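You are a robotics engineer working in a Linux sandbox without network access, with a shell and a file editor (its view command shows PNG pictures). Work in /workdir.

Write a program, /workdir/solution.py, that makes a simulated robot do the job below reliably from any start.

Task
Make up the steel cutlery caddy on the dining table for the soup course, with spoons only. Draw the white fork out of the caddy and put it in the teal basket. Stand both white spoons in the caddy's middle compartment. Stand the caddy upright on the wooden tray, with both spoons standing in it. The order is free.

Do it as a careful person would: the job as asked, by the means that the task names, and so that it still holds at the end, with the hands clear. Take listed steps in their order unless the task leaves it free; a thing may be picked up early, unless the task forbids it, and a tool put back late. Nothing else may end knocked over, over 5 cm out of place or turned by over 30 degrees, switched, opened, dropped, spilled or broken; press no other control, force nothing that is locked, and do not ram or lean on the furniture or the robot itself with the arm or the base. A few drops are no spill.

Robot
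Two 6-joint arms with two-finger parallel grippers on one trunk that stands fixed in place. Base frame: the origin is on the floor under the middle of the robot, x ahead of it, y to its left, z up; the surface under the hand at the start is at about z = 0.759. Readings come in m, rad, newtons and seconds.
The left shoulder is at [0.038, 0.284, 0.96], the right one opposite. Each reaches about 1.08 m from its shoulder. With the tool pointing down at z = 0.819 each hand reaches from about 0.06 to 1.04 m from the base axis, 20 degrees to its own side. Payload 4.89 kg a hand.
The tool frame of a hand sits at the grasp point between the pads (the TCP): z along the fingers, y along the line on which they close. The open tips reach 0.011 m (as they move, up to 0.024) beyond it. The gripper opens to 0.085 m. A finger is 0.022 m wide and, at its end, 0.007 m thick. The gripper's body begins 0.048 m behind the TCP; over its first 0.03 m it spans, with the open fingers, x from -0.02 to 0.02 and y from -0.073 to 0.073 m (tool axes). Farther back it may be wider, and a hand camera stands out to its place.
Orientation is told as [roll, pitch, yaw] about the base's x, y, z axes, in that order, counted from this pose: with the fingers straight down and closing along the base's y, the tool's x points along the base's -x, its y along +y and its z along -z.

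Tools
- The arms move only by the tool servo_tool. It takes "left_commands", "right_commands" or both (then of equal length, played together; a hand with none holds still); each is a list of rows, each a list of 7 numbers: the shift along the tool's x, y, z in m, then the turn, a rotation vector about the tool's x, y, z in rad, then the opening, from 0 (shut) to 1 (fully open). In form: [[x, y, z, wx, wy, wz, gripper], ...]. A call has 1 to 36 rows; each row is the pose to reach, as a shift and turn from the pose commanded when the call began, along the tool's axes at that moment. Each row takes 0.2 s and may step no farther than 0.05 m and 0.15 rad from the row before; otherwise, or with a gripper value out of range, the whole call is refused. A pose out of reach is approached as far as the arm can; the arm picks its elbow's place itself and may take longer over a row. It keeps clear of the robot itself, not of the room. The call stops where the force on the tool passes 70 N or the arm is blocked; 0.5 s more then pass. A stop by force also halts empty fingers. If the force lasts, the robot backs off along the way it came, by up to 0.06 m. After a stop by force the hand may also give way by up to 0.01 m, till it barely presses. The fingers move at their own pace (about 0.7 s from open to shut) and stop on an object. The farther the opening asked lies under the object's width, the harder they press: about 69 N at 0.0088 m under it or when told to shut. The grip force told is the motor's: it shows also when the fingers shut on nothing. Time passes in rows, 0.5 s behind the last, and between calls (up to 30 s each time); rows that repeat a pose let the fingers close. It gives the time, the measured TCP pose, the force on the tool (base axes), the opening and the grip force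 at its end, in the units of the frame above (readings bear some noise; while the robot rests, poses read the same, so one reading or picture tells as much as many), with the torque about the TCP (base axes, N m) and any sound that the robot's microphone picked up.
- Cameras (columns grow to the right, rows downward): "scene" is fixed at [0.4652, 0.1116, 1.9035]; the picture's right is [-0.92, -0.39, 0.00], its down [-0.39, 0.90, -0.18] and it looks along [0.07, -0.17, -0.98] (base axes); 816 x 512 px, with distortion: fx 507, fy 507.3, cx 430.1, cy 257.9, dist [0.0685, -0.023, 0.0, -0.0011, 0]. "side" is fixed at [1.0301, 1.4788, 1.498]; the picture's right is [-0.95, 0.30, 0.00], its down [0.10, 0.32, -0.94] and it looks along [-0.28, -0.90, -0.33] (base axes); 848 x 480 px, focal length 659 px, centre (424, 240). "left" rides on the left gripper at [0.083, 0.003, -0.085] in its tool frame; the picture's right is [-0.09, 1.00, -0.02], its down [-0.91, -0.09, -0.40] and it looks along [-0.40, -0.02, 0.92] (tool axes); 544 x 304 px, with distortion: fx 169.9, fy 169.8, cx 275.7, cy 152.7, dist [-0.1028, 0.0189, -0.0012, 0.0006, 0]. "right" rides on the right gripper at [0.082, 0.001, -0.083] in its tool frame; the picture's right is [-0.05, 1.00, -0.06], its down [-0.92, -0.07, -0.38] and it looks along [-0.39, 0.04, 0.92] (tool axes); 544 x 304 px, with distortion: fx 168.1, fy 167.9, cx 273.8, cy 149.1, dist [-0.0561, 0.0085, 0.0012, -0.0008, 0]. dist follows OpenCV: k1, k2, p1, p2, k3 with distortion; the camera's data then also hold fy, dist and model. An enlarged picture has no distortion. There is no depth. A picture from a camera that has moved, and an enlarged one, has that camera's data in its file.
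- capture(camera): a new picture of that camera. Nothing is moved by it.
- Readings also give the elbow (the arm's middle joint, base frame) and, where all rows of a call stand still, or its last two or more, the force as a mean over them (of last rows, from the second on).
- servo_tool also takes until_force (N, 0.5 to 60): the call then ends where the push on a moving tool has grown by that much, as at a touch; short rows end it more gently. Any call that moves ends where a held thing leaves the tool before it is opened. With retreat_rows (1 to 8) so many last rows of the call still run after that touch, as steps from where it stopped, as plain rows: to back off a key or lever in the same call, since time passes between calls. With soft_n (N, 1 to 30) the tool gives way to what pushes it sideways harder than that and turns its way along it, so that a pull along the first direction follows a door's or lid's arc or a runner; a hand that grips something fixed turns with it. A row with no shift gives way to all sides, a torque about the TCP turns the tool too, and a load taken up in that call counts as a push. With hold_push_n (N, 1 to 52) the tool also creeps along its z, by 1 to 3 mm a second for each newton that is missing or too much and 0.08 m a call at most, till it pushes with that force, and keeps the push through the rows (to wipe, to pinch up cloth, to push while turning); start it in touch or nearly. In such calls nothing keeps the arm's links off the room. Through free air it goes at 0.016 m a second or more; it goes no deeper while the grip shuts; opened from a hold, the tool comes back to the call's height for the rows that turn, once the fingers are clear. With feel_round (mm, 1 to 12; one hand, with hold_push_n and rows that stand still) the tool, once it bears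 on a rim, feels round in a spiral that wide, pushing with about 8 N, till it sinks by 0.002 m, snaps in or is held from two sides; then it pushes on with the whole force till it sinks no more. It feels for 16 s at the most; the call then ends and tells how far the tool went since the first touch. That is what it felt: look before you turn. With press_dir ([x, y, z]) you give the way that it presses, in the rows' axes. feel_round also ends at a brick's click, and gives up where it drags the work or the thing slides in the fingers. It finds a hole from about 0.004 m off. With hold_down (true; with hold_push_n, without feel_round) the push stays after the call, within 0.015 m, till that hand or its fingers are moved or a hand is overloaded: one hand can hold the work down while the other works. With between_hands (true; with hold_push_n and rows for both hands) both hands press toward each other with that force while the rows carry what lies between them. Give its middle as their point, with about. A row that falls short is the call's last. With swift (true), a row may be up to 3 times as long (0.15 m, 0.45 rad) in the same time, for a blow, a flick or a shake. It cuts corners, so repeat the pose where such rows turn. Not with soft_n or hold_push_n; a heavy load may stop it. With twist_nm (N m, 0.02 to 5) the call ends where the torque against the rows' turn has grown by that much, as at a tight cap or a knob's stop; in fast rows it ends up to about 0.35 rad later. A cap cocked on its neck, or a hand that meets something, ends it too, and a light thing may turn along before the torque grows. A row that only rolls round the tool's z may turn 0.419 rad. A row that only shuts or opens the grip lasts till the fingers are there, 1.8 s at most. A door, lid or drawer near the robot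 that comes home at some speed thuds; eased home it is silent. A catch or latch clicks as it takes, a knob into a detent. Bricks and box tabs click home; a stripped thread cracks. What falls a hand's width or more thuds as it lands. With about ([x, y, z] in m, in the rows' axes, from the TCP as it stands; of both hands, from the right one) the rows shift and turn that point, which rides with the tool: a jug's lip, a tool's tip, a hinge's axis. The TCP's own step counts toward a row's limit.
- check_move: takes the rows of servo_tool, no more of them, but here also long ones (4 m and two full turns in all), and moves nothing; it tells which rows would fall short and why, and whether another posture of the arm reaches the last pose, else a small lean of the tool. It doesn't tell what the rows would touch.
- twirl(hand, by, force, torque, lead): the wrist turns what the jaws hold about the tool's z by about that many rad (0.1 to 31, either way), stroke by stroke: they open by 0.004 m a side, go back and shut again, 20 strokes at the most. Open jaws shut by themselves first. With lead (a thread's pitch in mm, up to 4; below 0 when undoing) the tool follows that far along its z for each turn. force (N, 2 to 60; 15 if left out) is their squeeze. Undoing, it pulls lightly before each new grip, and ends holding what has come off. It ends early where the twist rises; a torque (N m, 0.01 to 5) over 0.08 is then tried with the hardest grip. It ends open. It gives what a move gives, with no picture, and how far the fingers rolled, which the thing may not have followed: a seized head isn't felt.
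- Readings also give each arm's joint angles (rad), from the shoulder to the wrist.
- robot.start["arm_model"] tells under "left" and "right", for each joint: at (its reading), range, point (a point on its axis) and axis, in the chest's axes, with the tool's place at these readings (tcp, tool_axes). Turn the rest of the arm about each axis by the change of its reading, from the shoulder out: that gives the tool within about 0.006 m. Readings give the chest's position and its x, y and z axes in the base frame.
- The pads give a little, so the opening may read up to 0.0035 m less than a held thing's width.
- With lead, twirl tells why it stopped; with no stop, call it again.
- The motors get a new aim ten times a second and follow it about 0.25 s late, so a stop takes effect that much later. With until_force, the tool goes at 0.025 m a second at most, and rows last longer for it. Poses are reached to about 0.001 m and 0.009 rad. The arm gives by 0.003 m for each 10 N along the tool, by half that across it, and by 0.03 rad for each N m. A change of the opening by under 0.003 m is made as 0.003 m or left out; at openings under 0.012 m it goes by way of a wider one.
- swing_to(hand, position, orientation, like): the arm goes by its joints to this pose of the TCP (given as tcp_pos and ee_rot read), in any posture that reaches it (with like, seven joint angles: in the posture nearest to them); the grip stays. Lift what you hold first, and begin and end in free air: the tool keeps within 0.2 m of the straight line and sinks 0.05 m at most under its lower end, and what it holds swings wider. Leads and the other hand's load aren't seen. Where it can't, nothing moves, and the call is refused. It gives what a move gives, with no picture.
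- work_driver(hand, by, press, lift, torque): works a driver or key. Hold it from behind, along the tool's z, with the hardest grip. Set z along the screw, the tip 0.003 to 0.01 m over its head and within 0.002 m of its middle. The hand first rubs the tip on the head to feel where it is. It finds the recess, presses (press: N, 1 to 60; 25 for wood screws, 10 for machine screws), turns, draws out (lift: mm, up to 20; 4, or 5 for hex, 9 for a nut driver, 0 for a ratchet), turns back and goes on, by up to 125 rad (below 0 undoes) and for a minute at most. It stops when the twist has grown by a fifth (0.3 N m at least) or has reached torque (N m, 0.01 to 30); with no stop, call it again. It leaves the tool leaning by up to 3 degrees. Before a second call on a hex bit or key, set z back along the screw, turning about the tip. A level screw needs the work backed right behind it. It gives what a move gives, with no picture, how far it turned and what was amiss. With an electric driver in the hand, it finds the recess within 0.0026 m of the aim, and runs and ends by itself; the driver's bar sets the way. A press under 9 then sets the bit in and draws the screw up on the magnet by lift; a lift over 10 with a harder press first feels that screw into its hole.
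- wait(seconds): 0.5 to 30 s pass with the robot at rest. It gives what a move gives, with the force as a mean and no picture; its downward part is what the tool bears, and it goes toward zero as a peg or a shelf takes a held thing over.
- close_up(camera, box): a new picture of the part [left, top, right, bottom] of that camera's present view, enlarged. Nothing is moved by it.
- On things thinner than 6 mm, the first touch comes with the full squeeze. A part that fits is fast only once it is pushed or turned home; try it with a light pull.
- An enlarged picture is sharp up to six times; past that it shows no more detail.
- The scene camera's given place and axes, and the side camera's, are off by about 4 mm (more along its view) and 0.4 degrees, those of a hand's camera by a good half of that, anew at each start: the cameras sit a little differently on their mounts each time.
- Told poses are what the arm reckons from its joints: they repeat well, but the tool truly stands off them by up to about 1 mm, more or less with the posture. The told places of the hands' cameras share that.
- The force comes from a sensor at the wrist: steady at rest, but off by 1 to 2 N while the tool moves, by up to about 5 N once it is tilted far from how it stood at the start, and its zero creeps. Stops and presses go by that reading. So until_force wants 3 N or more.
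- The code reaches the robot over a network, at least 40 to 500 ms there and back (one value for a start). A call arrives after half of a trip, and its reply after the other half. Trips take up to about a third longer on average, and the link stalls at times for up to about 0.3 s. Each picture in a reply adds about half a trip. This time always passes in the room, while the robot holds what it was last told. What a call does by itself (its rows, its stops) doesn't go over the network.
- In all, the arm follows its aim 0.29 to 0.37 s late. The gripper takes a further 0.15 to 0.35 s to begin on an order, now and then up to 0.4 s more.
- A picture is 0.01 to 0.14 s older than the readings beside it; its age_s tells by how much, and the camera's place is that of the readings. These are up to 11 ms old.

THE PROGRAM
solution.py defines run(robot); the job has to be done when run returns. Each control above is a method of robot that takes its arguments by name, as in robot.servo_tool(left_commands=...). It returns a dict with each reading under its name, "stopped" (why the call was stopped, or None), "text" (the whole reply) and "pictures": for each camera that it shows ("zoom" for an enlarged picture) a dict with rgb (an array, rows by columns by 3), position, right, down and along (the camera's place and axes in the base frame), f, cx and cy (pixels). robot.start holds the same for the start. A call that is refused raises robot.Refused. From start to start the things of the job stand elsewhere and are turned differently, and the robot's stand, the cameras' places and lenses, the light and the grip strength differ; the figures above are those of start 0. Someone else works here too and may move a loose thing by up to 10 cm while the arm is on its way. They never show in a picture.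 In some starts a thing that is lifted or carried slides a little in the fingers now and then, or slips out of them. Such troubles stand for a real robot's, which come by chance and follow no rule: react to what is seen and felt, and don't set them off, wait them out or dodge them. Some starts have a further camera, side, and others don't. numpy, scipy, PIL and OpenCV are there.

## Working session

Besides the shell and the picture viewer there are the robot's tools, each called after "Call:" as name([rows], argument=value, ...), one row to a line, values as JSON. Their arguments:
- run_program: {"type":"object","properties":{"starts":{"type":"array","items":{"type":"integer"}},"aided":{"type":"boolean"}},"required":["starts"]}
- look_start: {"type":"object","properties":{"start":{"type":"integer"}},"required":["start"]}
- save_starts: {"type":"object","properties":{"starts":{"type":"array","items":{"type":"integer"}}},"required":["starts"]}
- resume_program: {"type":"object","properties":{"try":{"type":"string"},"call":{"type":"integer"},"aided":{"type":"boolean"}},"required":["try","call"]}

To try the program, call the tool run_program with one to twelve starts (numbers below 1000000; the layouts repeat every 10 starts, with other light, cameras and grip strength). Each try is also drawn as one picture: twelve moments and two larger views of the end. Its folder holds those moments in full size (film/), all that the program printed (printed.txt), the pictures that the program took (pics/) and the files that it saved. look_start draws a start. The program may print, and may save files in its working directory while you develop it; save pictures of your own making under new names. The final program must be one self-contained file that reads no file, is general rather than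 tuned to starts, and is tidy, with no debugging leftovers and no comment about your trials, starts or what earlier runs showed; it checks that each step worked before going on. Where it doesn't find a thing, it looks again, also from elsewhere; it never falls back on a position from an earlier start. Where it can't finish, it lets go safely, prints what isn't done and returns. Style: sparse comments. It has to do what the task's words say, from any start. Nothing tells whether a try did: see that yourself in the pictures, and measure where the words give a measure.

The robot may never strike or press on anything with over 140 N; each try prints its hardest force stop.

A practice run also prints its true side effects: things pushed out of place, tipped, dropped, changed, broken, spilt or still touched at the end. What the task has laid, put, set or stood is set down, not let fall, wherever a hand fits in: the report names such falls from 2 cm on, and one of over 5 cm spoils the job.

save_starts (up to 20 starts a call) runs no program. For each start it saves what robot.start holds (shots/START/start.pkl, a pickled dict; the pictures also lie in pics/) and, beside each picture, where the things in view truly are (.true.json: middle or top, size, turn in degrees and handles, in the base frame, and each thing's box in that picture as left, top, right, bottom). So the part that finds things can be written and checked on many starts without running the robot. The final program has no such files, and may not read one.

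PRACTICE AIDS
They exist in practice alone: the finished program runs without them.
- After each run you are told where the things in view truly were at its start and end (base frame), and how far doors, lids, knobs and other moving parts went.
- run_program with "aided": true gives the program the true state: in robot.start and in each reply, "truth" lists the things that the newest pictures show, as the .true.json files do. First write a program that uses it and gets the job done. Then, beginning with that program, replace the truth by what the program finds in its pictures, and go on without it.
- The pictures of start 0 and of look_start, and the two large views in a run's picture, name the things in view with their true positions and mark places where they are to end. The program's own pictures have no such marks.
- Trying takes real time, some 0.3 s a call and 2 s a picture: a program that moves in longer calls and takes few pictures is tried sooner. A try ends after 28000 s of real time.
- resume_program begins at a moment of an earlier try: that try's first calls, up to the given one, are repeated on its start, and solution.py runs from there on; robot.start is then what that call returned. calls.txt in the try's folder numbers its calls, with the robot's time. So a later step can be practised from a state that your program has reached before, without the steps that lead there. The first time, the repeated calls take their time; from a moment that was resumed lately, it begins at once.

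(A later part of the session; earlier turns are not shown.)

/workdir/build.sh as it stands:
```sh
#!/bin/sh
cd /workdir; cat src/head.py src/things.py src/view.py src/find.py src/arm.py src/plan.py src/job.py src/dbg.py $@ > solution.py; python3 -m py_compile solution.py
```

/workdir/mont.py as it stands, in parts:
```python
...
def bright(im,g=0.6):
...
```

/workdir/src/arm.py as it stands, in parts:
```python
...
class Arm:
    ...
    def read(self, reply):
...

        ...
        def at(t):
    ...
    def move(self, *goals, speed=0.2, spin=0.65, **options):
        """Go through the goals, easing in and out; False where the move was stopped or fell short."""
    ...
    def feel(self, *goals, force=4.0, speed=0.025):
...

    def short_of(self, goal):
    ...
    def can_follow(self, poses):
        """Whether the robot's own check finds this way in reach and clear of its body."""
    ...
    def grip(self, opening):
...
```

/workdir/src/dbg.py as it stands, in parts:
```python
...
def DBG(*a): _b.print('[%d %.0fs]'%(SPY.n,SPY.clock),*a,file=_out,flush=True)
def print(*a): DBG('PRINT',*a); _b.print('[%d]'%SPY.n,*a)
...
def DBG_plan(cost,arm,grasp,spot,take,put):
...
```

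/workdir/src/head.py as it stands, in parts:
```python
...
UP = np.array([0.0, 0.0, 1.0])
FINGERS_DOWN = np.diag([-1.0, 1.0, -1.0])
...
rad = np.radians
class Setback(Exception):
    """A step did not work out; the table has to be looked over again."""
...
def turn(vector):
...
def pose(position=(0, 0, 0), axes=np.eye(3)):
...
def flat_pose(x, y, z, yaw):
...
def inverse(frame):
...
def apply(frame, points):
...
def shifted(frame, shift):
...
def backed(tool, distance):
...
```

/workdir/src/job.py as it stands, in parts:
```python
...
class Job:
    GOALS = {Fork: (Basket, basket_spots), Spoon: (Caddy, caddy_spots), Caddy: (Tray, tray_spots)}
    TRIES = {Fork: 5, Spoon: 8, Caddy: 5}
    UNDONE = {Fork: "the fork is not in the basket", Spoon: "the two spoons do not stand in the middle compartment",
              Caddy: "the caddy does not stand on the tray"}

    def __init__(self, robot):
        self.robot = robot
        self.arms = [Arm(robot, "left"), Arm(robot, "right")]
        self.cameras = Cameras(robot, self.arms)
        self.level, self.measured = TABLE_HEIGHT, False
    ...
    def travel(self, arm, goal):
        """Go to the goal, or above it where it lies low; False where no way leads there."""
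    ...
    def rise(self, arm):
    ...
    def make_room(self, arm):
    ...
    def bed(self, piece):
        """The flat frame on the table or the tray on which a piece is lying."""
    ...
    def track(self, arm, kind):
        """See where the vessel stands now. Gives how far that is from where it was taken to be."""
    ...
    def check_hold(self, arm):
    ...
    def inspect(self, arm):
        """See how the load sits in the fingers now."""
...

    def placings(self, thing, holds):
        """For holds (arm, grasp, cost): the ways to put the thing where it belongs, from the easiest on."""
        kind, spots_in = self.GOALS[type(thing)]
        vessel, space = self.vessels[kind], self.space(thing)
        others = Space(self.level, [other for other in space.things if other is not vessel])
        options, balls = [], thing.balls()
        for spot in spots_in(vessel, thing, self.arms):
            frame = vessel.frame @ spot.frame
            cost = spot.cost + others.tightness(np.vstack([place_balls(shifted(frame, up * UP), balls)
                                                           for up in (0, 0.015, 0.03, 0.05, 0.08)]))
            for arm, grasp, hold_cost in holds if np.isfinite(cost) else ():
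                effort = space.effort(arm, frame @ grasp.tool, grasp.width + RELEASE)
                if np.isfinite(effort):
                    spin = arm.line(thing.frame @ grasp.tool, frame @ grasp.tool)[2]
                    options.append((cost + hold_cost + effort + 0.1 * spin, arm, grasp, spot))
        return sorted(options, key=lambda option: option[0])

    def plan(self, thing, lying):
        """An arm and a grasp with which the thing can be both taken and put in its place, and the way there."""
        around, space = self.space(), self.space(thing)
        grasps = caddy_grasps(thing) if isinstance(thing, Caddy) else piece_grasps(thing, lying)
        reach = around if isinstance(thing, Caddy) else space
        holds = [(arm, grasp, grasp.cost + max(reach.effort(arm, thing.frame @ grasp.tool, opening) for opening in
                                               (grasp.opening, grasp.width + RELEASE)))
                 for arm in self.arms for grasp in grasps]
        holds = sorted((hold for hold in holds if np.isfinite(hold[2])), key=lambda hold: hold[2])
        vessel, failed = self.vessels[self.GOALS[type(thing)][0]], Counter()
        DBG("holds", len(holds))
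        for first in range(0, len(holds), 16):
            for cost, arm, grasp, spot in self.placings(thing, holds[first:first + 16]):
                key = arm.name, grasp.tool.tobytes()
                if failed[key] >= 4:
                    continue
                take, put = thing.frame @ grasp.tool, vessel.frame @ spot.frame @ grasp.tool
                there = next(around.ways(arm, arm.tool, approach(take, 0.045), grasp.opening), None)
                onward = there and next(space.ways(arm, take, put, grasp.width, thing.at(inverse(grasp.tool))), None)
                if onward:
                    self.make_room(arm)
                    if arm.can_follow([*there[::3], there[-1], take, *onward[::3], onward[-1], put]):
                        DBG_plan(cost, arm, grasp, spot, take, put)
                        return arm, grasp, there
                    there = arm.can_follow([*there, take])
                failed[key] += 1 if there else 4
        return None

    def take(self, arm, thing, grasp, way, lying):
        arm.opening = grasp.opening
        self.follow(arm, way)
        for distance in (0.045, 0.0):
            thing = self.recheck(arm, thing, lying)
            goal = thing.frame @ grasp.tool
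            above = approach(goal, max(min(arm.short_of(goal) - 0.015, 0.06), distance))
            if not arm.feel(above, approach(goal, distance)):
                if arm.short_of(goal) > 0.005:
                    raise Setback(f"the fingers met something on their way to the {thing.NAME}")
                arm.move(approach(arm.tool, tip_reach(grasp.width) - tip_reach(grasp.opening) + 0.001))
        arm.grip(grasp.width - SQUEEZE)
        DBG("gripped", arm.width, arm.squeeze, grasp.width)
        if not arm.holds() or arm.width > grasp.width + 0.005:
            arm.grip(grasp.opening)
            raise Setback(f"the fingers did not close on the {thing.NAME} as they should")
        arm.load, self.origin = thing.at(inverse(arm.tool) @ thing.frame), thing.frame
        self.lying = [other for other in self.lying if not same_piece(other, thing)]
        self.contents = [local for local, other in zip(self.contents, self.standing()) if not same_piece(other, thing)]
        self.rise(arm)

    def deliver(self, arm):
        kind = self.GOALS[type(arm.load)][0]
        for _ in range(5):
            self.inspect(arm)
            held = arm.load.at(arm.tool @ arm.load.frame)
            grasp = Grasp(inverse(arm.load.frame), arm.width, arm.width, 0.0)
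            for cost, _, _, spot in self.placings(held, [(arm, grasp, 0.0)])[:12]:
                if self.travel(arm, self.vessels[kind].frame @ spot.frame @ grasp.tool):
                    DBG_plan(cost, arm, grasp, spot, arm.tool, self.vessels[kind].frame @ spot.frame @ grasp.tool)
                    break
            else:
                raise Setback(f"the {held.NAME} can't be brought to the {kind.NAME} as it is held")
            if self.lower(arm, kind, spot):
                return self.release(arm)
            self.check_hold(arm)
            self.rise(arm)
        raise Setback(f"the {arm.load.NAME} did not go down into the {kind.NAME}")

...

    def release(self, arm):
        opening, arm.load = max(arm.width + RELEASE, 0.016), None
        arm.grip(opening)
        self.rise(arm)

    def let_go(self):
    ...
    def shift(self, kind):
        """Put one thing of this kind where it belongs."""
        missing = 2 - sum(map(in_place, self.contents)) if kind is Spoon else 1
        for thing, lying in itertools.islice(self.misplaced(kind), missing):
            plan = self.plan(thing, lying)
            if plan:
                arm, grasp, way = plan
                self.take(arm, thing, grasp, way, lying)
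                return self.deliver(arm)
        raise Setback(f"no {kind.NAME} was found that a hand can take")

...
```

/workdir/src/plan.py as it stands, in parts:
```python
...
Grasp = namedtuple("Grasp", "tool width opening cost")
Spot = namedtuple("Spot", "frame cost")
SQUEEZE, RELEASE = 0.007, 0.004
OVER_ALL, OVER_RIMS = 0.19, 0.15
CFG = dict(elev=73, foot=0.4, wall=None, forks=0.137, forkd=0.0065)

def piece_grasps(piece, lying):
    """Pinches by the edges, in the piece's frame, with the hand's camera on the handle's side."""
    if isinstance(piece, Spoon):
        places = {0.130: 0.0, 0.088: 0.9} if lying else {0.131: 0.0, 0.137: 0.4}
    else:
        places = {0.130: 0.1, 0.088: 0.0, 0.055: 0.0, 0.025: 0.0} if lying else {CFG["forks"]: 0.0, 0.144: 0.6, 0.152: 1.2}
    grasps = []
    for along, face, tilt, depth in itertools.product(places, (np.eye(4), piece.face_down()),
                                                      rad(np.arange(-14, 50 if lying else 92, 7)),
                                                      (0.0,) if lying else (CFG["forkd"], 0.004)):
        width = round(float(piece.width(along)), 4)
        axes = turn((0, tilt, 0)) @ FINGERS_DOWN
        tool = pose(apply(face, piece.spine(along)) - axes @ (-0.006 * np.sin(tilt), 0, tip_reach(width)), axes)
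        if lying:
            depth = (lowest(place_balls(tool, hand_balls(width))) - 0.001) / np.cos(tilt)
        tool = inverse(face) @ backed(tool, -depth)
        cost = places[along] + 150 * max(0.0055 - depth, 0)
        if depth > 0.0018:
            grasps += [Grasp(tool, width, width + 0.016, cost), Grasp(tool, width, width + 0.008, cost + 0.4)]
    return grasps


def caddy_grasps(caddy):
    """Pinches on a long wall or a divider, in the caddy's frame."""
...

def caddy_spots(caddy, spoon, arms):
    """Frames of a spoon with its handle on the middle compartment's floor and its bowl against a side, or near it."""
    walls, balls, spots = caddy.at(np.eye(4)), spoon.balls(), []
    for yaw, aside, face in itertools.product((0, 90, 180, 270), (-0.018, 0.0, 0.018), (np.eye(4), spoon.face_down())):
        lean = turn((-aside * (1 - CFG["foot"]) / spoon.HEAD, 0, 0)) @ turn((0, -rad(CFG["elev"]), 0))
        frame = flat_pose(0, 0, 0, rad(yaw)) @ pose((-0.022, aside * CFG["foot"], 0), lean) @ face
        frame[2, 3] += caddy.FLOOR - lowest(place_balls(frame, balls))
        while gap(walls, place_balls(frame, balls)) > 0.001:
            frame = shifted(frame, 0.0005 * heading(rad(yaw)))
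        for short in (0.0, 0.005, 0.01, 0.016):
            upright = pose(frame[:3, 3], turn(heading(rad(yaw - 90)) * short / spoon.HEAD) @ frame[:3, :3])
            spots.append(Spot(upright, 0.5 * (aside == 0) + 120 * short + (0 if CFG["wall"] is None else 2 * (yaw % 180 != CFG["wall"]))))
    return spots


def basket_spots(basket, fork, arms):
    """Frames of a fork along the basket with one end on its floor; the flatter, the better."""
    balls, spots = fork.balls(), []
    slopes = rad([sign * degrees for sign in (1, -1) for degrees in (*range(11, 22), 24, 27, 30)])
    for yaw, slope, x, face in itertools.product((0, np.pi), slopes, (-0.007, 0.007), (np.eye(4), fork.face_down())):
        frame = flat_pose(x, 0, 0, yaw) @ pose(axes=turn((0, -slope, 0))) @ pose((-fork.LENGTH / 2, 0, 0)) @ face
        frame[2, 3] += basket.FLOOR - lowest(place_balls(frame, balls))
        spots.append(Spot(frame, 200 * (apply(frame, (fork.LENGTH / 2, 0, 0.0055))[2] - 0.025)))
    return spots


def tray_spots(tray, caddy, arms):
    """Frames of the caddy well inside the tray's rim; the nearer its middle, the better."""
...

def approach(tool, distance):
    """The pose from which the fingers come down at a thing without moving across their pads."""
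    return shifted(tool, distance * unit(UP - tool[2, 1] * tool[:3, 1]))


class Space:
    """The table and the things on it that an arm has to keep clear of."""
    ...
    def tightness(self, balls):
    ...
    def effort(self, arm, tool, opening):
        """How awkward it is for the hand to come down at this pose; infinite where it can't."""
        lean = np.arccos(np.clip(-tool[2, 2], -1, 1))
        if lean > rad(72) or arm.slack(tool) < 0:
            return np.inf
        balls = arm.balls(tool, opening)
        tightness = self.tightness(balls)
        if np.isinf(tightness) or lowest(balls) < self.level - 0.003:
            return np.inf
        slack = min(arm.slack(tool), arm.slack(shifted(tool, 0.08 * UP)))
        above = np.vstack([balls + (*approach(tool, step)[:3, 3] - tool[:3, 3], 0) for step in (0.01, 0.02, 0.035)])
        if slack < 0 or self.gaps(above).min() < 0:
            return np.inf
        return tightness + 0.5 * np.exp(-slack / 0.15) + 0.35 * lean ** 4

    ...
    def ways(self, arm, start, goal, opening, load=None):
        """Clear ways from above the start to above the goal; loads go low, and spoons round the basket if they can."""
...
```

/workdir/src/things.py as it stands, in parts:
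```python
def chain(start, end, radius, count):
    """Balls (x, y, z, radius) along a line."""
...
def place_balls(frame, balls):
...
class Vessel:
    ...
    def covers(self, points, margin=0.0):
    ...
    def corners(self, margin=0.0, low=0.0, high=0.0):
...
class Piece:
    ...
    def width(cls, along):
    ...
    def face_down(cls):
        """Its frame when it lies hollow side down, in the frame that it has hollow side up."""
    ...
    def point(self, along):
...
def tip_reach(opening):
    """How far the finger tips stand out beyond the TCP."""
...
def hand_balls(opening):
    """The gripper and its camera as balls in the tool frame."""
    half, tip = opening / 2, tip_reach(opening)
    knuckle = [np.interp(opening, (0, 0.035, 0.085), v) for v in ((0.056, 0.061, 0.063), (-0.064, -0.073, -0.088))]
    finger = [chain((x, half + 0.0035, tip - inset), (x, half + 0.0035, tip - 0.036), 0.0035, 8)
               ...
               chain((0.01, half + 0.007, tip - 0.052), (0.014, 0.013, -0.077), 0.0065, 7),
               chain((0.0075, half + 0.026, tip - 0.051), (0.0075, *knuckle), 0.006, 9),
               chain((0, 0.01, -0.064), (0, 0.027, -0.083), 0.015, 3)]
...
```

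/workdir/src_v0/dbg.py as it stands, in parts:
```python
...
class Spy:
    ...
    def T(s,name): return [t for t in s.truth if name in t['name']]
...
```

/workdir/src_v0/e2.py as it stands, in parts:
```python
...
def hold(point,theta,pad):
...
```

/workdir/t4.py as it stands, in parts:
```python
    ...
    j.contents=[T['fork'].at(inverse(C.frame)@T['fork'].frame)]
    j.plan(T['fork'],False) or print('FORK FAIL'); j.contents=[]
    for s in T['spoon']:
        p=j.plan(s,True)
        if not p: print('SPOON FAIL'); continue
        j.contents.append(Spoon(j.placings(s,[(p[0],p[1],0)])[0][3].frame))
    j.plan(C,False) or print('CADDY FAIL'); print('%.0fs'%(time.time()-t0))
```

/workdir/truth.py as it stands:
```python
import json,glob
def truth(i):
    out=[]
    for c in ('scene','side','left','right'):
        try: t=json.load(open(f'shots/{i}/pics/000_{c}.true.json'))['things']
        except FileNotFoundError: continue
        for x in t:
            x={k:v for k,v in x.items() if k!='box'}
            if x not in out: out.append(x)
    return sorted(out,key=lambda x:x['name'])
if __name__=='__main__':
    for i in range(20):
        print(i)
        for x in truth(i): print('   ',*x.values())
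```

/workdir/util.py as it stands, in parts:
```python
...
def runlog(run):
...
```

View /workdir/runs/008_start5/film.png

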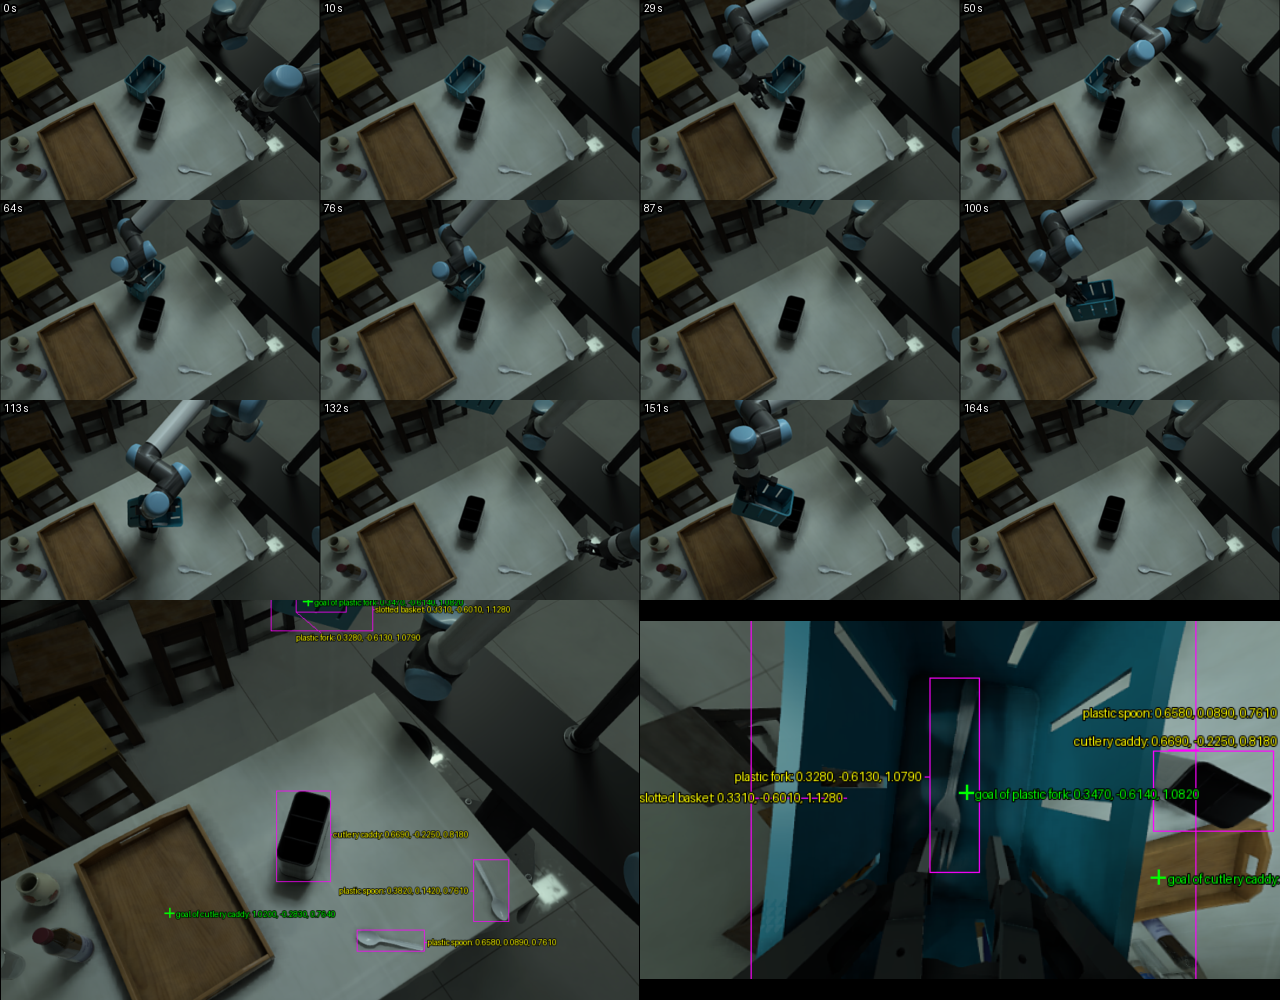

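```bash
cd /workdir; python3 - <<'E'
from util import *
for n,k,a,r in runlog('008_start5'):
    if 25<=n<=50 and 'right_width' in r:
        b=[t for t in r['truth'] if 'basket' in t['name']]
        print(n,k,r['clock'],r['right_tcp_pos'],r['right_width'],r['right_grasp_force'],r['right_wrist_force'],b and (b[0]['centre'],b[0]['tilt']))
E
sed -n 1,200p src/arm.py | sed -n 70,135p
```

```text
25 servo_tool 42.1 [0.641, -0.2851, 0.9062] 0.0397 0.0 [1.0, 2.2, 2.1] ([0.559, -0.426, 0.813], 0)
26 servo_tool 44.4 [0.641, -0.2851, 0.9063] 0.0248 63.3 [0.6, 2.4, 2.2] ([0.559, -0.426, 0.813], 0)
27 servo_tool 46.8 [0.6406, -0.2851, 0.9465] 0.0248 62.6 [0.5, 1.9, 1.8] ([0.559, -0.426, 0.813], 0)
28 servo_tool 49.7 [0.6414, -0.2851, 1.0776] 0.0248 63.0 [0.8, 1.9, 1.6] ([0.559, -0.426, 0.813], 0)
31 servo_tool 55.2 [0.6031, -0.4127, 1.0032] 0.0248 63.1 [-1.2, 0.0, -0.1] ([0.559, -0.426, 0.813], 0)
34 servo_tool 63.8 [0.603, -0.4149, 0.8571] 0.0248 62.3 [-0.9, 0.0, 0.1] ([0.559, -0.426, 0.813], 0)
37 servo_tool 69.9 [0.601, -0.4151, 0.8258] 0.0248 62.8 [-1.1, -0.6, 1.3] ([0.559, -0.427, 0.813], 0)
38 servo_tool 76.5 [0.601, -0.4151, 0.8258] 0.0248 0.1 [-1.2, -0.4, 0.1] ([0.559, -0.427, 0.813], 0)
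39 servo_tool 78.9 [0.6015, -0.4156, 0.8661] 0.0248 0.0 [-1.4, 0.0, -0.6] ([0.559, -0.427, 0.853], 0)
40 servo_tool 81.5 [0.6009, -0.4161, 0.9685] 0.0248 0.0 [-1.5, -0.2, -0.7] ([0.559, -0.428, 0.955], 0)
42 servo_tool 85.1 [0.3592, -0.6185, 1.1606] 0.0251 0.1 [0.4, 0.9, -0.9] ([0.33, -0.598, 1.132], 22)
49 servo_tool 94.1 [0.7163, -0.1944, 1.0289] 0.0257 0.1 [-0.2, 0.9, 1.5] ([0.684, -0.185, 0.997], 34)
            spin += 2 * np.pi * np.round((self.side * (change[5] - change[0]) - spin) / (2 * np.pi))
        shift = goal[:3, 3] - start[:3, 3]

        def at(t):
            return pose(start[:3, 3] + t * shift, tool_axes(yaw0 + t * spin, lean0 + t * (lean1 - lean0)))
        return at, np.linalg.norm(shift), abs(spin) + np.linalg.norm(lean1 - lean0)

    def commands(self, start, poses):
        steps = inverse(start) @ np.array(poses)
        rows = [[*step[:3, 3], *turn_vector(step[:3, :3]), self.opening / FULL_OPEN] for step in steps]
        return {self.name + "_commands": np.array(rows).tolist()}

    def play(self, poses, **options):
        for first in range(0, len(poses), 36):
            start = poses[first - 1] if first else self.tool
            self.read(self.robot.servo_tool(**self.commands(start, poses[first:first + 36]), **options))
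            if self.stopped:
                return False
        return True

    def move(self, *goals, speed=0.2, spin=0.65, **options):
        """Go through the goals, easing in and out; False where the move was stopped or fell short."""
        legs = [self.line(start, goal) for start, goal in zip((self.tool, *goals), goals)]
        times = np.cumsum([0] + [max(distance / speed, angle / spin, 0.001) for _, distance, angle in legs])
        rows = np.arange(int(np.ceil(times[-1] / 0.2)) + 2)
        pace = np.minimum(np.minimum(rows, rows[::-1]) + 1, 3)
        marks = np.interp(np.cumsum(pace) / pace.sum() * times[-1], times, np.arange(len(times))) - 1e-9
        unhindered = self.play([legs[int(mark)][0](mark % 1) for mark in marks], **options)
        return unhindered and self.short_of(goals[-1]) < 0.008

    def feel(self, *goals, force=4.0, speed=0.025):
        return self.move(*goals, speed=speed, spin=0.2, until_force=force)

    def short_of(self, goal):
        return np.linalg.norm(goal[:3, 3] - self.tool[:3, 3])

    def can_follow(self, poses):
        """Whether the robot's own check finds this way in reach and clear of its body."""
        picks = np.linspace(0, len(poses) - 1, min(len(poses), 36)).round().astype(int)
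        try:
            reply = self.robot.check_move(**self.commands(self.tool, [poses[i] for i in picks]))
        except self.robot.Refused:
            return False
        return "would fall short" not in reply["text"]

    def balls(self, tool, opening):
        """The hand and the links next to it."""
        solved = self.solve(tool)
        joints = solved[1] if solved else []
        links = [chain(a, b, 0.058, count) for a, b, count in zip(joints, joints[1:], (9, 3, 3))]
        return np.vstack([place_balls(tool, hand_balls(round(opening, 3))), *links])

    def holds(self):
        return self.width > self.opening + 0.0012

    def grip(self, opening):
        self.opening = float(np.clip(opening, 0, FULL_OPEN))
        self.play([self.tool] * 4)

    def rest(self, seconds=0.5):
        self.read(self.robot.wait(seconds=seconds))

    def parking(self):
        return pose((0.36, self.side * 0.62, self.base[2] + 0.2), tool_axes(self.side * 0.6))
```

```bash
cd /workdir && python3 - <<'E'
t=open('src/things.py').read()
t=t.replace("chain((0.0075, half + 0.026, tip - 0.051), (0.0075, *knuckle), 0.006, 9)","chain((0.009, half + 0.026, tip - 0.051), (0.009, *knuckle), 0.007, 13)")
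open('src/things.py','w').write(t)
p=open('src/plan.py').read()
p=p.replace("width = round(float(piece.width(along)), 4)","width = round(piece.width(along + np.array([-0.007, 0, 0.007])).max(), 4)")
p=p.replace("SQUEEZE, RELEASE = 0.007, 0.004","SQUEEZE, RELEASE = 0.0065, 0.0035")
p=p.replace('{CFG["forks"]: 0.0, 0.144: 0.6, 0.152: 1.2}','CFG["forks"]').replace("forks=0.137,","forks={0.137: 0.0, 0.144: 0.1, 0.154: 0.2},")
open('src/plan.py','w').write(p)
j=open('src/job.py').read()
j=j.replace('''        opening, arm.load = max(arm.width + RELEASE, 0.016), None
        arm.grip(opening)
        self.rise(arm)
''','''        """Open the fingers and leave; where walls keep them from opening, a little higher up."""
        shut, opening = arm.opening, max(arm.width + RELEASE, 0.014)
        for _ in range(3):
            arm.grip(opening)
            DBG("released", arm.width, opening)
            if arm.width > opening - 0.001:
                break
            arm.grip(min(shut, arm.width - 0.004))
            arm.move(shifted(arm.tool, 0.004 * UP))
        arm.load = None
        self.rise(arm)
''')
j=j.replace("range(0, len(holds), 16)","range(0, len(holds), 400)").replace("holds[first:first + 16]","holds[first:first + 400]")
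open('src/job.py','w').write(j)
E
python3 t4.py 5 9 1 | tr '\n' '~' | sed 's/\(holds [0-9]*\)~/\1 /g' | tr '~' '\n'
```

```text
== layout 5
holds 380 plan 2.64 right pad [153.   0.  10.] open 0.038 lean 48 -> 6 slack 0.53 0.73 spot [-86.   0.   3.] yaw 0 elev 15
holds 76 plan 0.68 right pad [126.   0.  10.] open 0.050 lean 35 -> 38 slack 0.76 0.65 spot [-7.  5. 10.] yaw 105 elev 72
holds 78 plan 1.02 right pad [126.   0.  10.] open 0.050 lean 35 -> 38 slack 0.52 0.56 spot [ 7. -5. 10.] yaw -75 elev 72
holds 60 plan 2.79 right pad [28.  4. 96.] open 0.018 lean 15 -> 15 slack 0.77 0.36 spot [-7. 29.  9.] yaw 180 elev 0
10s
== layout 9
holds 262 plan 2.49 right pad [153.   0.  10.] open 0.038 lean 48 -> 6 slack 0.55 0.93 spot [-86.   0.   3.] yaw 0 elev 15
holds 80 plan 0.76 left pad [126.   0.  10.] open 0.050 lean 35 -> 38 slack 0.66 0.55 spot [ 7.  5. 10.] yaw 75 elev 72
holds 36 SPOON FAIL
holds 70 plan 2.48 left pad [-28.   8.  97.] open 0.018 lean 30 -> 30 slack 0.46 1.10 spot [0. 0. 9.] yaw -150 elev 0
10s
== layout 1
holds 220 plan 2.62 right pad [153.   0.  10.] open 0.038 lean 48 -> 6 slack 0.54 0.59 spot [-86.   0.   3.] yaw 0 elev 15
holds 40 plan 0.85 right pad [126.   0.  10.] open 0.050 lean 35 -> 38 slack 0.69 0.60 spot [ 7.  5. 10.] yaw 75 elev 72
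holds 80 plan 1.59 right pad [125.   0.  11.] open 0.050 lean 42 -> 31 slack 0.56 0.72 spot [-4.  0. 10.] yaw 180 elev 73
holds 36 plan 2.78 left pad [ -8. -43. 102.] open 0.018 lean 30 -> 30 slack 0.48 0.35 spot [0. 0. 9.] yaw -90 elev 0
5s
```

```bash
cd /workdir && python3 - <<'E'
p=open('src/plan.py').read()
p=p.replace("def caddy_spots(caddy, spoon, arms):","def caddy_spots(caddy, spoon):").replace("def basket_spots(basket, fork, arms):","def basket_spots(basket, fork):")
p=p.replace('''def approach(tool''','''def table_spots(space, piece, bed, arms):
    """Frames of a piece lying between the other things, and so on the table, where a leaning hand gets at its head."""
    marks = [apply(bed, [(0.02, 0, 0), (0.11, 0, 0)])] + [thing.corners(-0.1 * isinstance(thing, Tray))
                                                         for thing in space.things if isinstance(thing, Vessel)]
    hull = cv2.convexHull(np.vstack(marks)[:, :2].astype(np.float32))
    face = np.eye(4) if piece.frame[2, 2] > 0 else piece.face_down()
    regrasp = backed(pose((piece.HEAD, 0, 0.008), turn((0, rad(35), 0)) @ FINGERS_DOWN), tip_reach(0.034))
    spots, steps = [], np.arange(-0.24, 0.25, 0.04)
    for x, y, yaw in itertools.product(steps, steps, rad(np.arange(-180, 180, 30))):
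        frame = bed @ flat_pose(0.08 + x, y, 0, yaw) @ pose((-0.08, 0, 0))
        frame[2, 3] = space.level
        line = apply(frame, np.linspace((0, 0, 0), (piece.LENGTH, 0, 0), 5))
        if all(cv2.pointPolygonTest(hull, tuple(point[:2]), True) > -0.01 for point in line[::3]) and not any(
                thing.covers(line, 0.04).any() for thing in space.things if isinstance(thing, Vessel)):
            effort = min(space.effort(arm, frame @ regrasp, 0.06) for arm in arms)
            spots.append(Spot(frame @ face, 4 * effort + 3 * np.hypot(x, y) + 15 * max(0.45 - line[-1, 0], 0)))
    return sorted((spot for spot in spots if np.isfinite(spot.cost)), key=lambda spot: spot.cost)[:60]


def approach(tool''')
open('src/plan.py','w').write(p)
j=open('src/job.py').read()
j=j.replace("    GOALS = {Fork: (Basket, basket_spots), Spoon: (Caddy, caddy_spots), Caddy: (Tray, tray_spots)}\n","    GOALS = {Fork: Basket, Spoon: Caddy, Caddy: Tray}\n")
i=j.index('    def placings'); k=j.index('    def take(')
j=j[:i]+'''    def place(self, goal, spot):
        """A spot in the base frame. The goal is a kind of vessel, or None for the table."""
        return self.vessels[goal].frame @ spot.frame if goal else spot.frame

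    def spots(self, thing, goal):
        if goal is Tray:
            return tray_spots(self.vessels[Tray], thing, self.arms)
        if goal is None:
            return table_spots(self.space(thing), thing, self.bed(thing.at(self.origin)), self.arms)
        return (caddy_spots if goal is Caddy else basket_spots)(self.vessels[goal], thing)

    def placings(self, thing, goal, holds):
        """For holds (arm, grasp, cost): the ways to set the thing down at the goal, from the easiest on."""
        space = self.space(thing)
        others = Space(self.level, [other for other in space.things if other is not self.vessels.get(goal)])
        options, balls = [], thing.balls()
        for spot in self.spots(thing, goal):
            frame = self.place(goal, spot)
            cost = spot.cost + others.tightness(np.vstack([place_balls(shifted(frame, up * UP), balls)
                                                           for up in (0, 0.015, 0.03, 0.05, 0.08)]))
            for arm, grasp, hold_cost in holds if np.isfinite(cost) else ():
                effort = space.effort(arm, frame @ grasp.tool, grasp.width + RELEASE)
                if np.isfinite(effort):
                    spin = arm.line(thing.frame @ grasp.tool, frame @ grasp.tool)[2]
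                    options.append((cost + hold_cost + effort + 0.1 * spin, arm, grasp, spot))
        return sorted(options, key=lambda option: option[0])

    def plan(self, thing, lying, goal):
        """An arm and a grasp with which the thing can be both taken and set down, and the way to the thing."""
        self.origin = thing.frame
        around, space = self.space(), self.space(thing)
        grasps, near = (caddy_grasps(thing), around) if isinstance(thing, Caddy) else (piece_grasps(thing, lying), space)
        holds = [(arm, grasp, grasp.cost + max(near.effort(arm, thing.frame @ grasp.tool, opening)
                                               for opening in (grasp.opening, grasp.width + RELEASE)))
                 for arm in self.arms for grasp in grasps]
        failed = Counter()
        for cost, arm, grasp, spot in self.placings(thing, goal, [hold for hold in holds if np.isfinite(hold[2])]):
            key = arm.name, grasp.tool.tobytes()
            if failed[key] >= 4:
                continue
            take, put = thing.frame @ grasp.tool, self.place(goal, spot) @ grasp.tool
            there = next(around.ways(arm, arm.tool, approach(take, 0.045), grasp.opening), None)
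            onward = there and next(space.ways(arm, take, put, grasp.width, thing.at(inverse(grasp.tool))), None)
            if onward:
                self.make_room(arm)
                if arm.can_follow([*there[::3], there[-1], take, *onward[::3], onward[-1], put]):
                    DBG_plan(cost, arm, grasp, spot, take, put)
                    return arm, grasp, there
                there = arm.can_follow([*there, take])
            failed[key] += 1 if there else 4
        return None

'''+j[k:]
j=j.replace('''        arm.load, self.origin = thing.at(inverse(arm.tool) @ thing.frame), thing.frame''','''        arm.load = thing.at(inverse(arm.tool) @ thing.frame)''')
i=j.index('    def deliver'); k=j.index('    def release(')
j=j[:i]+'''    def deliver(self, arm, goal):
        for _ in range(5):
            self.inspect(arm)
            held = arm.load.at(arm.tool @ arm.load.frame)
            grasp = Grasp(inverse(arm.load.frame), arm.width, arm.width, 0.0)
            for cost, _, _, spot in self.placings(held, goal, [(arm, grasp, 0.0)])[:12]:
                if self.travel(arm, self.place(goal, spot) @ grasp.tool):
                    DBG_plan(cost, arm, grasp, spot, arm.tool, self.place(goal, spot) @ grasp.tool)
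                    break
            else:
                raise Setback(f"the {held.NAME} can't be set down in its place as it is held")
            if self.lower(arm, goal, spot):
                return self.release(arm)
            self.rise(arm)
        raise Setback(f"the {arm.load.NAME} did not go down into its place")

    def lower(self, arm, goal, spot):
        """Bring the load down on its spot, looking again on the way. False where it has to be tried anew."""
        heavy = isinstance(arm.load, Caddy)
        for height in (0.03, -0.012 if heavy else 0.0):
            strayed = self.track(arm, goal) if goal else 0.0
            self.inspect(arm)
            end = self.place(goal, spot) @ inverse(arm.load.frame)
            above = shifted(end, (arm.tool[2, 3] - end[2, 3] - 0.003) * UP)
            if strayed > 0.015 or arm.short_of(above) > 0.02 or arm.line(arm.tool, end)[2] > 0.15:
                return False
            arrived = arm.feel(above, shifted(end, height * UP), speed=0.025 if height > 0 else 0.01,
                               force=6 if heavy else 3.5)
            DBG("lowered", arrived, arm.tool[2, 3] - end[2, 3], arm.force)
            self.check_hold(arm)
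            if not arrived and height > 0:
                return False
        if heavy:
            return not arrived and arm.short_of(end) < 0.025
        return arm.short_of(end) < 0.008

'''+j[k:]
j=j.replace('''            plan = self.plan(thing, lying)
            if plan:
                arm, grasp, way = plan
                self.take(arm, thing, grasp, way, lying)
                return self.deliver(arm)
''','''            for goal in (self.GOALS[kind], None)[:1 + lying]:
                plan = self.plan(thing, lying, goal)
                if plan:
                    arm, grasp, way = plan
                    self.take(arm, thing, grasp, way, lying)
                    return self.deliver(arm, goal)
''').replace('"""Put one thing of this kind where it belongs."""','"""Put one thing of this kind where it belongs, or first where it can be taken for that."""')
open('src/job.py','w').write(j)
t=open('t4.py').read()
t=t.replace("j.plan(T['fork'],False)","j.plan(T['fork'],False,Basket)").replace("j.plan(s,True)","j.plan(s,True,Caddy)").replace("print('SPOON FAIL'); continue","print('SPOON relocate',j.plan(s,True,None) is not None); continue").replace("j.placings(s,[","j.placings(s,Caddy,[").replace("j.plan(C,False)","j.plan(C,False,Tray)")
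open('t4.py','w').write(t)
E
sed -i 's/lean > rad(72)/lean > rad(62)/' src/plan.py
python3 t4.py 7 8 9; ./build.sh
```

```text
== layout 7
plan 2.54 right pad [153.   0.  10.] open 0.038 lean 48 -> 6 slack 1.07 0.72 spot [-86.   0.   3.] yaw 0 elev 15
plan 2.50 left pad [85.  0. 11.] open 0.024 lean 35 -> 38 slack 0.72 0.80 spot [-0. -6. 10.] yaw -90 elev 73
plan 1.17 left pad [125.   0.  11.] open 0.050 lean 42 -> 31 slack 0.56 0.83 spot [ 7.  5. 10.] yaw 75 elev 72
plan 2.15 left pad [-28.   0.  95.] open 0.018 lean 0 -> 0 slack 0.93 0.47 spot [0. 0. 9.] yaw -120 elev 0
12s
== layout 8
plan 2.53 left pad [153.   0.  10.] open 0.038 lean 48 -> 6 slack 0.65 1.01 spot [-86.   0.   3.] yaw 0 elev 15
plan 0.76 right pad [126.   0.  10.] open 0.050 lean 35 -> 38 slack 0.61 0.86 spot [-7. -5. 10.] yaw -105 elev 72
plan 1.02 left pad [131.   0.   7.] open 0.050 lean 7 -> 7 slack 0.56 0.56 spot [327. -50. 766.] yaw 38 elev 0
SPOON relocate True
plan 1.94 right pad [  0.  43. 100.] open 0.018 lean 0 -> 0 slack 0.70 0.65 spot [0. 0. 9.] yaw 0 elev 0
12s
== layout 9
plan 2.49 right pad [153.   0.  10.] open 0.038 lean 48 -> 6 slack 0.55 0.93 spot [-86.   0.   3.] yaw 0 elev 15
plan 0.76 left pad [126.   0.  10.] open 0.050 lean 35 -> 38 slack 0.66 0.55 spot [ 7.  5. 10.] yaw 75 elev 72
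plan 0.98 left pad [132.   0.   8.] open 0.050 lean 14 -> 14 slack 0.83 0.85 spot [534.  18. 751.] yaw -124 elev 0
SPOON relocate True
plan 2.48 left pad [-28.   8.  97.] open 0.018 lean 30 -> 30 slack 0.46 1.10 spot [0. 0. 9.] yaw -150 elev 0
10s
```

Call:
run_program(starts=[5,2,4], aided=true)

```text
start 5: the program ran to its end; ended at 376 s after 187 calls; force stops 0; side effects: none; picture: runs/009_start5/film.png
truly, at the start (base frame, m): plastic fork middle [0.635, -0.277, 0.844], turned -53.0 degrees; slotted basket middle [0.559, -0.426, 0.813], turned 15.0 degrees; plastic spoon middle [0.658, 0.089, 0.761], turned -48.0 degrees; middle caddy compartment top [0.669, -0.225, 0.765], turned -143.0 degrees; plastic spoon middle [0.382, 0.142, 0.761], turned 69.0 degrees; cutlery caddy middle [0.669, -0.225, 0.818], turned -143.0 degrees; tray top [1.02, -0.283, 0.764], turned 84.0 degrees
truly, at the end (base frame, m): plastic fork middle [0.552, -0.428, 0.765], turned 15.0 degrees; slotted basket middle [0.558, -0.427, 0.813], turned 15.0 degrees; plastic spoon middle [1.004, -0.308, 0.849], turned -21.0 degrees; middle caddy compartment top [0.986, -0.289, 0.773], turned -96.0 degrees; plastic spoon middle [0.966, -0.272, 0.849], turned 164.0 degrees; cutlery caddy middle [0.986, -0.289, 0.826], turned -96.0 degrees; tray top [1.02, -0.283, 0.764], turned 84.0 degrees
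[187] Done.

start 2: the program ran to its end; ended at 590 s after 791 calls; force stops 0; side effects: none; picture: runs/009_start2/film.png
truly, at the start (base frame, m): plastic fork middle [0.81, -0.191, 0.851], turned 70.0 degrees; slotted basket middle [0.331, -0.214, 0.82], turned 85.0 degrees; plastic spoon middle [0.551, -0.154, 0.768], turned 89.0 degrees; middle caddy compartment top [0.748, -0.19, 0.772], turned -21.0 degrees; plastic spoon middle [0.495, 0.062, 0.768], turned -133.0 degrees; cutlery caddy middle [0.748, -0.19, 0.825], turned -21.0 degrees; tray top [1.022, -0.073, 0.771], turned -90.0 degrees
truly, at the end (base frame, m): plastic fork middle [1.045, -0.121, 0.859], turned 30.0 degrees; slotted basket middle [0.331, -0.214, 0.82], turned 85.0 degrees; plastic spoon middle [1.002, -0.086, 0.852], turned -60.0 degrees; middle caddy compartment top [0.998, -0.08, 0.78], turned -60.0 degrees; plastic spoon middle [0.992, -0.072, 0.848], turned -154.0 degrees; cutlery caddy middle [0.998, -0.08, 0.833], turned -60.0 degrees; tray top [1.022, -0.073, 0.771], turned -90.0 degrees
[131] Looking again: no fork was found that a hand can take.
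[258] Looking again: no fork was found that a hand can take.
[385] Looking again: no fork was found that a hand can take.
[512] Looking again: no fork was found that a hand can take.
[641] Looking again: no fork was found that a hand can take.
[791] Not done: the fork is not in the basket.

start 4: the program ran to its end; ended at 303 s after 173 calls; force stops 0; side effects: none; picture: runs/009_start4/film.png
truly, at the start (base frame, m): plastic fork middle [0.709, -0.155, 0.851], turned 18.0 degrees; slotted basket middle [0.528, -0.293, 0.82], turned 104.0 degrees; plastic spoon middle [0.473, 0.044, 0.769], turned -81.0 degrees; middle caddy compartment top [0.671, -0.106, 0.772], turned -72.0 degrees; plastic spoon middle [0.333, 0.13, 0.769], turned 60.0 degrees; cutlery caddy middle [0.671, -0.106, 0.825], turned -72.0 degrees; tray top [0.939, -0.056, 0.772], turned -73.0 degrees
truly, at the end (base frame, m): plastic fork middle [0.527, -0.289, 0.773], turned -76.0 degrees; slotted basket middle [0.528, -0.293, 0.82], turned 104.0 degrees; plastic spoon middle [0.898, -0.099, 0.858], turned -75.0 degrees; middle caddy compartment top [0.891, -0.078, 0.781], turned -73.0 degrees; plastic spoon middle [0.891, -0.077, 0.846], turned 49.0 degrees; cutlery caddy middle [0.891, -0.078, 0.834], turned -73.0 degrees; tray top [0.939, -0.056, 0.772], turned -73.0 degrees
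[173] Done.
```

```bash
cd /workdir; cat > show.sh <<'E'
#!/bin/sh
grep -v -E "${2:-survey tray|survey basket|survey caddy|track |caddy share|calibrate}" runs/$1/out.txt | sed -E 's/ +/ /g; s/(\.[0-9]{4})[0-9]+/\1/g; s/np.float64//g; s/\. /\ /g; s/\.\]/]/g' | cut -c1-${3:-200}
E
chmod +x show.sh; ./show.sh 009_start5; echo; grep check_move runs/009_start2/out.txt | head -3 | cut -c1-330
```

```text
[17 21s] contents [450, 352, 419] ['0.18', '0.00', '0.00', '0.26', '0.00', '0.00'] 0.7024
[17 21s] standing head[-58 -40 131] foot[-59 6 10] fork m0.70 [ 0.646 -0.293 0.886] tilt 68 up 0.37 err head[-2 -1 -0] foot[-2 -1 1] true tilt 69
[18 21s] plan 2.64 right pad [153 0 10] open 0.038 lean 47 -> 6 slack 0.52 0.73 spot [-86 0 3] yaw 0 elev 15
[21 37s] recheck fork m0.73 [ 0.646 -0.293 0.886] tilt 69 up 0.36 err head[-1 -1 -1] foot[-1 -1 -0] true tilt 69
[24 40s] recheck fork m0.71 [ 0.648 -0.295 0.885] tilt 69 up 0.37 err head[-2 -1 -4] foot[-2 -1 -3] true tilt 69
[26 48s] gripped 0.0232 62.3 0.0222
[29 53s] in hand fork m0.72 [ 0.647 -0.294 1.058] tilt 68 up 0.37 err head[-2 -1 -3] foot[-2 -0 -1] true tilt 69
[31 59s] plan 2.01 right pad [154 1 9] open 0.023 lean 5 -> 6 slack 0.94 0.73 spot [-86 0 3] yaw 0 elev 15
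[33 59s] in hand fork m0.79 [ 0.598 -0.414 0.974] tilt 13 up 0.97 err head[-0 -0 -0] foot[-0 -1 7] true tilt 16
[34 67s] lowered True 0.0298 [0.2 0.3 0.2]
[36 67s] in hand fork m0.87 [ 0.597 -0.416 0.826] tilt 17 up 0.96 err head[ 1 0 -0] foot[ 1 -0 2] true tilt 18
[37 73s] lowered True 0.0003 [-0.4 -0.1 0.7]
[38 75s] released 0.0267 0.0266
[56 100s] in basket [(0.89)]
[56 100s] guesses [([0.38, 0.14], (0.92)), ([0.66, 0.09], (0.82)), ([0.66, -0.19], (0.67))]
[61 111s] examined spoon m0.90 [0.397 0.19 0.765] tilt 0 up 1.00 err head[-1 3 -0] foot[-1 3 -1] true tilt 0
[64 117s] plan 0.76 right pad [126 0 10] open 0.050 lean 35 -> 38 slack 0.53 0.68 spot [ 7 5 10] yaw 75 elev 72
[66 123s] recheck spoon m0.87 [0.401 0.191 0.765] tilt 0 up 1.00 err head[ 1 -0 0] foot[ 1 0 -0] true tilt 0
[68 131s] recheck spoon m0.88 [0.401 0.191 0.766] tilt -0 up 1.00 err head[1 0 1] foot[1 1 1] true tilt 0
[70 137s] gripped 0.0344 50.0 0.0342
[73 142s] in hand spoon m0.78 [0.401 0.191 0.945] tilt -1 up 1.00 err head[ 0 -0 0] foot[0 0 2] true tilt 0
[75 148s] plan 0.66 right pad [126 0 11] open 0.034 lean 39 -> 39 slack 0.68 0.68 spot [ 7 5 10] yaw 75 elev 72
[77 148s] in hand spoon m0.79 [ 0.665 -0.189 1.061] tilt 73 up 0.28 err head[-0 -2 1] foot[-0 -0 2] true tilt 73
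[78 156s] lowered True 0.0301 [-3.2 -1.4 -3.2]
[80 156s] in hand spoon m0.75 [ 0.664 -0.187 0.922] tilt 75 up 0.23 err head[-0 -2 1] foot[ 0 4 -4] true tilt 73
[81 162s] servo_tool stopped in row 18 (right hand): the force on the tool changed by as much as was asked; the commanded pose now lies on the row's line, as far along as the tool got
[81 162s] lowered False 0.0012 [-2.3 -1.8 -2.8]
[82 164s] released 0.0381 0.0379
[97 188s] contents [408, 880, 360] ['0.00', '0.29', '0.14'] 0.8137
[97 188s] contents [203, 0, 18] ['0.00', '0.05', '0.00'] 0.6297
[97 188s] standing head[ 17 35 134] foot[ 9 -3 9] spoon m0.81 [ 0.662 -0.187 0.888] tilt 69 up 0.36 err head[-2 -1 -1] foot[-2 2 -0] true tilt 69
[97 188s] guesses [([0.66, 0.09], (0.81)), ([0.65, -0.19], (0.65))]
[100 202s] examined spoon m0.86 [0.692 0.052 0.765] tilt 0 up 1.00 err head[-1 1 -0] foot[-1 -1 -1] true tilt 0
[101 202s] plan 1.09 right pad [126 0 10] open 0.050 lean 35 -> 38 slack 0.79 0.71 spot [-7 -5 10] yaw -105 elev 72
[103 207s] recheck spoon m0.85 [0.692 0.052 0.765] tilt 0 up 1.00 err head[-1 0 0] foot[-1 -1 0] true tilt 0
[105 214s] recheck spoon m0.80 [0.692 0.052 0.766] tilt -0 up 1.00 err head[-1 1 0] foot[-1 -1 1] true tilt 0
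[107 221s] gripped 0.0344 49.6 0.0342
[110 226s] in hand spoon m0.86 [0.691 0.05 0.945] tilt -1 up 1.00 err head[-0 0 1] foot[-1 -1 3] true tilt 0
[112 231s] plan 0.92 right pad [126 0 11] open 0.034 lean 38 -> 38 slack 0.71 0.71 spot [-7 -5 10] yaw -105 elev 72
[114 231s] in hand spoon m0.75 [ 0.673 -0.262 1.061] tilt 72 up 0.29 err head[-1 -1 1] foot[-1 1 3] true tilt 73
[115 240s] lowered True 0.0291 [1 3.1 2.8]
[117 240s] in hand spoon m0.70 [ 0.674 -0.262 0.92 ] tilt 78 up 0.19 err head[-1 -2 2] foot[ 0 5 -10] true tilt 73
[118 246s] lowered True 0.0003 [0.1 3.4 4 ]
[119 248s] released 0.0381 0.0379
[134 269s] contents [1054, 1340, 1046] ['0.17', '0.32', '0.14'] 0.8004
[134 269s] contents [341, 1034, 440] ['0.00', '0.27', '0.13'] 0.8138
[134 269s] standing head[-18 -35 133] foot[-10 7 9] spoon m0.80 [ 0.675 -0.264 0.887] tilt 67 up 0.38 err head[-2 -0 -1] foot[-2 -0 1] true tilt 68
[134 269s] standing head[ 17 35 134] foot[ 9 -3 9] spoon m0.81 [ 0.662 -0.187 0.888] tilt 69 up 0.36 err head[-1 -1 -0] foot[-1 2 0] true tilt 69
[135 269s] plan 2.85 right pad [28 -4 96] open 0.018 lean 15 -> 15 slack 0.95 0.27 spot [-7 29 9] yaw 0 elev 0
[141 294s] gripped 0.0028 59.3 0.003
[145 303s] plan 0.78 right pad [29 -4 96] open 0.003 lean 15 -> 15 slack 0.13 0.27 spot [-7 29 9] yaw 0 elev 0
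[147 306s] lowered True 0.0306 [ 0.6 1 -7.2]
[149 312s] servo_tool stopped in row 21 (right hand): the force on the tool changed by as much as was asked; the commanded pose now lies on the row's line, as far along as the tool got
[149 312s] lowered False -0.0004 [ 0 0.9 -3.8]
[150 314s] released 0.0139 0.014
[185 360s] contents [1131, 747, 1268] ['0.21', '0.38', '0.11'] 0.8063
[185 360s] contents [251, 0, 459] ['0.00', '0.21', '0.09'] 0.8491
[185 360s] standing head[-22 -36 131] foot[-9 10 10] spoon m0.81 [ 1.019 -0.314 0.894] tilt 65 up 0.42 err head[-4 -0 -3] foot[-4 1 6] true tilt 69
[185 360s] standing head[ 18 35 134] foot[10 -3 9] spoon m0.85 [ 0.953 -0.267 0.897] tilt 69 up 0.36 err head[-2 -1 -0] foot[-2 0 0] true tilt 69
[187 376s] END [('plastic fork', 0), ('plastic spoon', 69), ('plastic spoon', 69)] cpu 57
[187 376s] PRINT Done.

[18 21s]     check_move right hand would fall short: row 7, 8, 9, 10, 11, 12, 13, 14, 15, 16 (row 7: joint 6 at its end (1 is at the shoulder); short by 0.005 m and 1.833 rad; another posture of the arm reaches the last pose)
[19 21s]     check_move right hand would fall short: row 18, 19, 20 (row 18: joint 6 at its end (1 is at the shoulder); short by 0.002 m and 2.094 rad; another posture of the arm reaches the last pose)
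[20 21s]     check_move right hand would fall short: row 7, 8, 9, 10, 11, 12, 13, 14, 15, 16 (row 7: joint 6 at its end (1 is at the shoulder); short by 0.003 m and 1.728 rad; another posture of the arm reaches the last pose)
```

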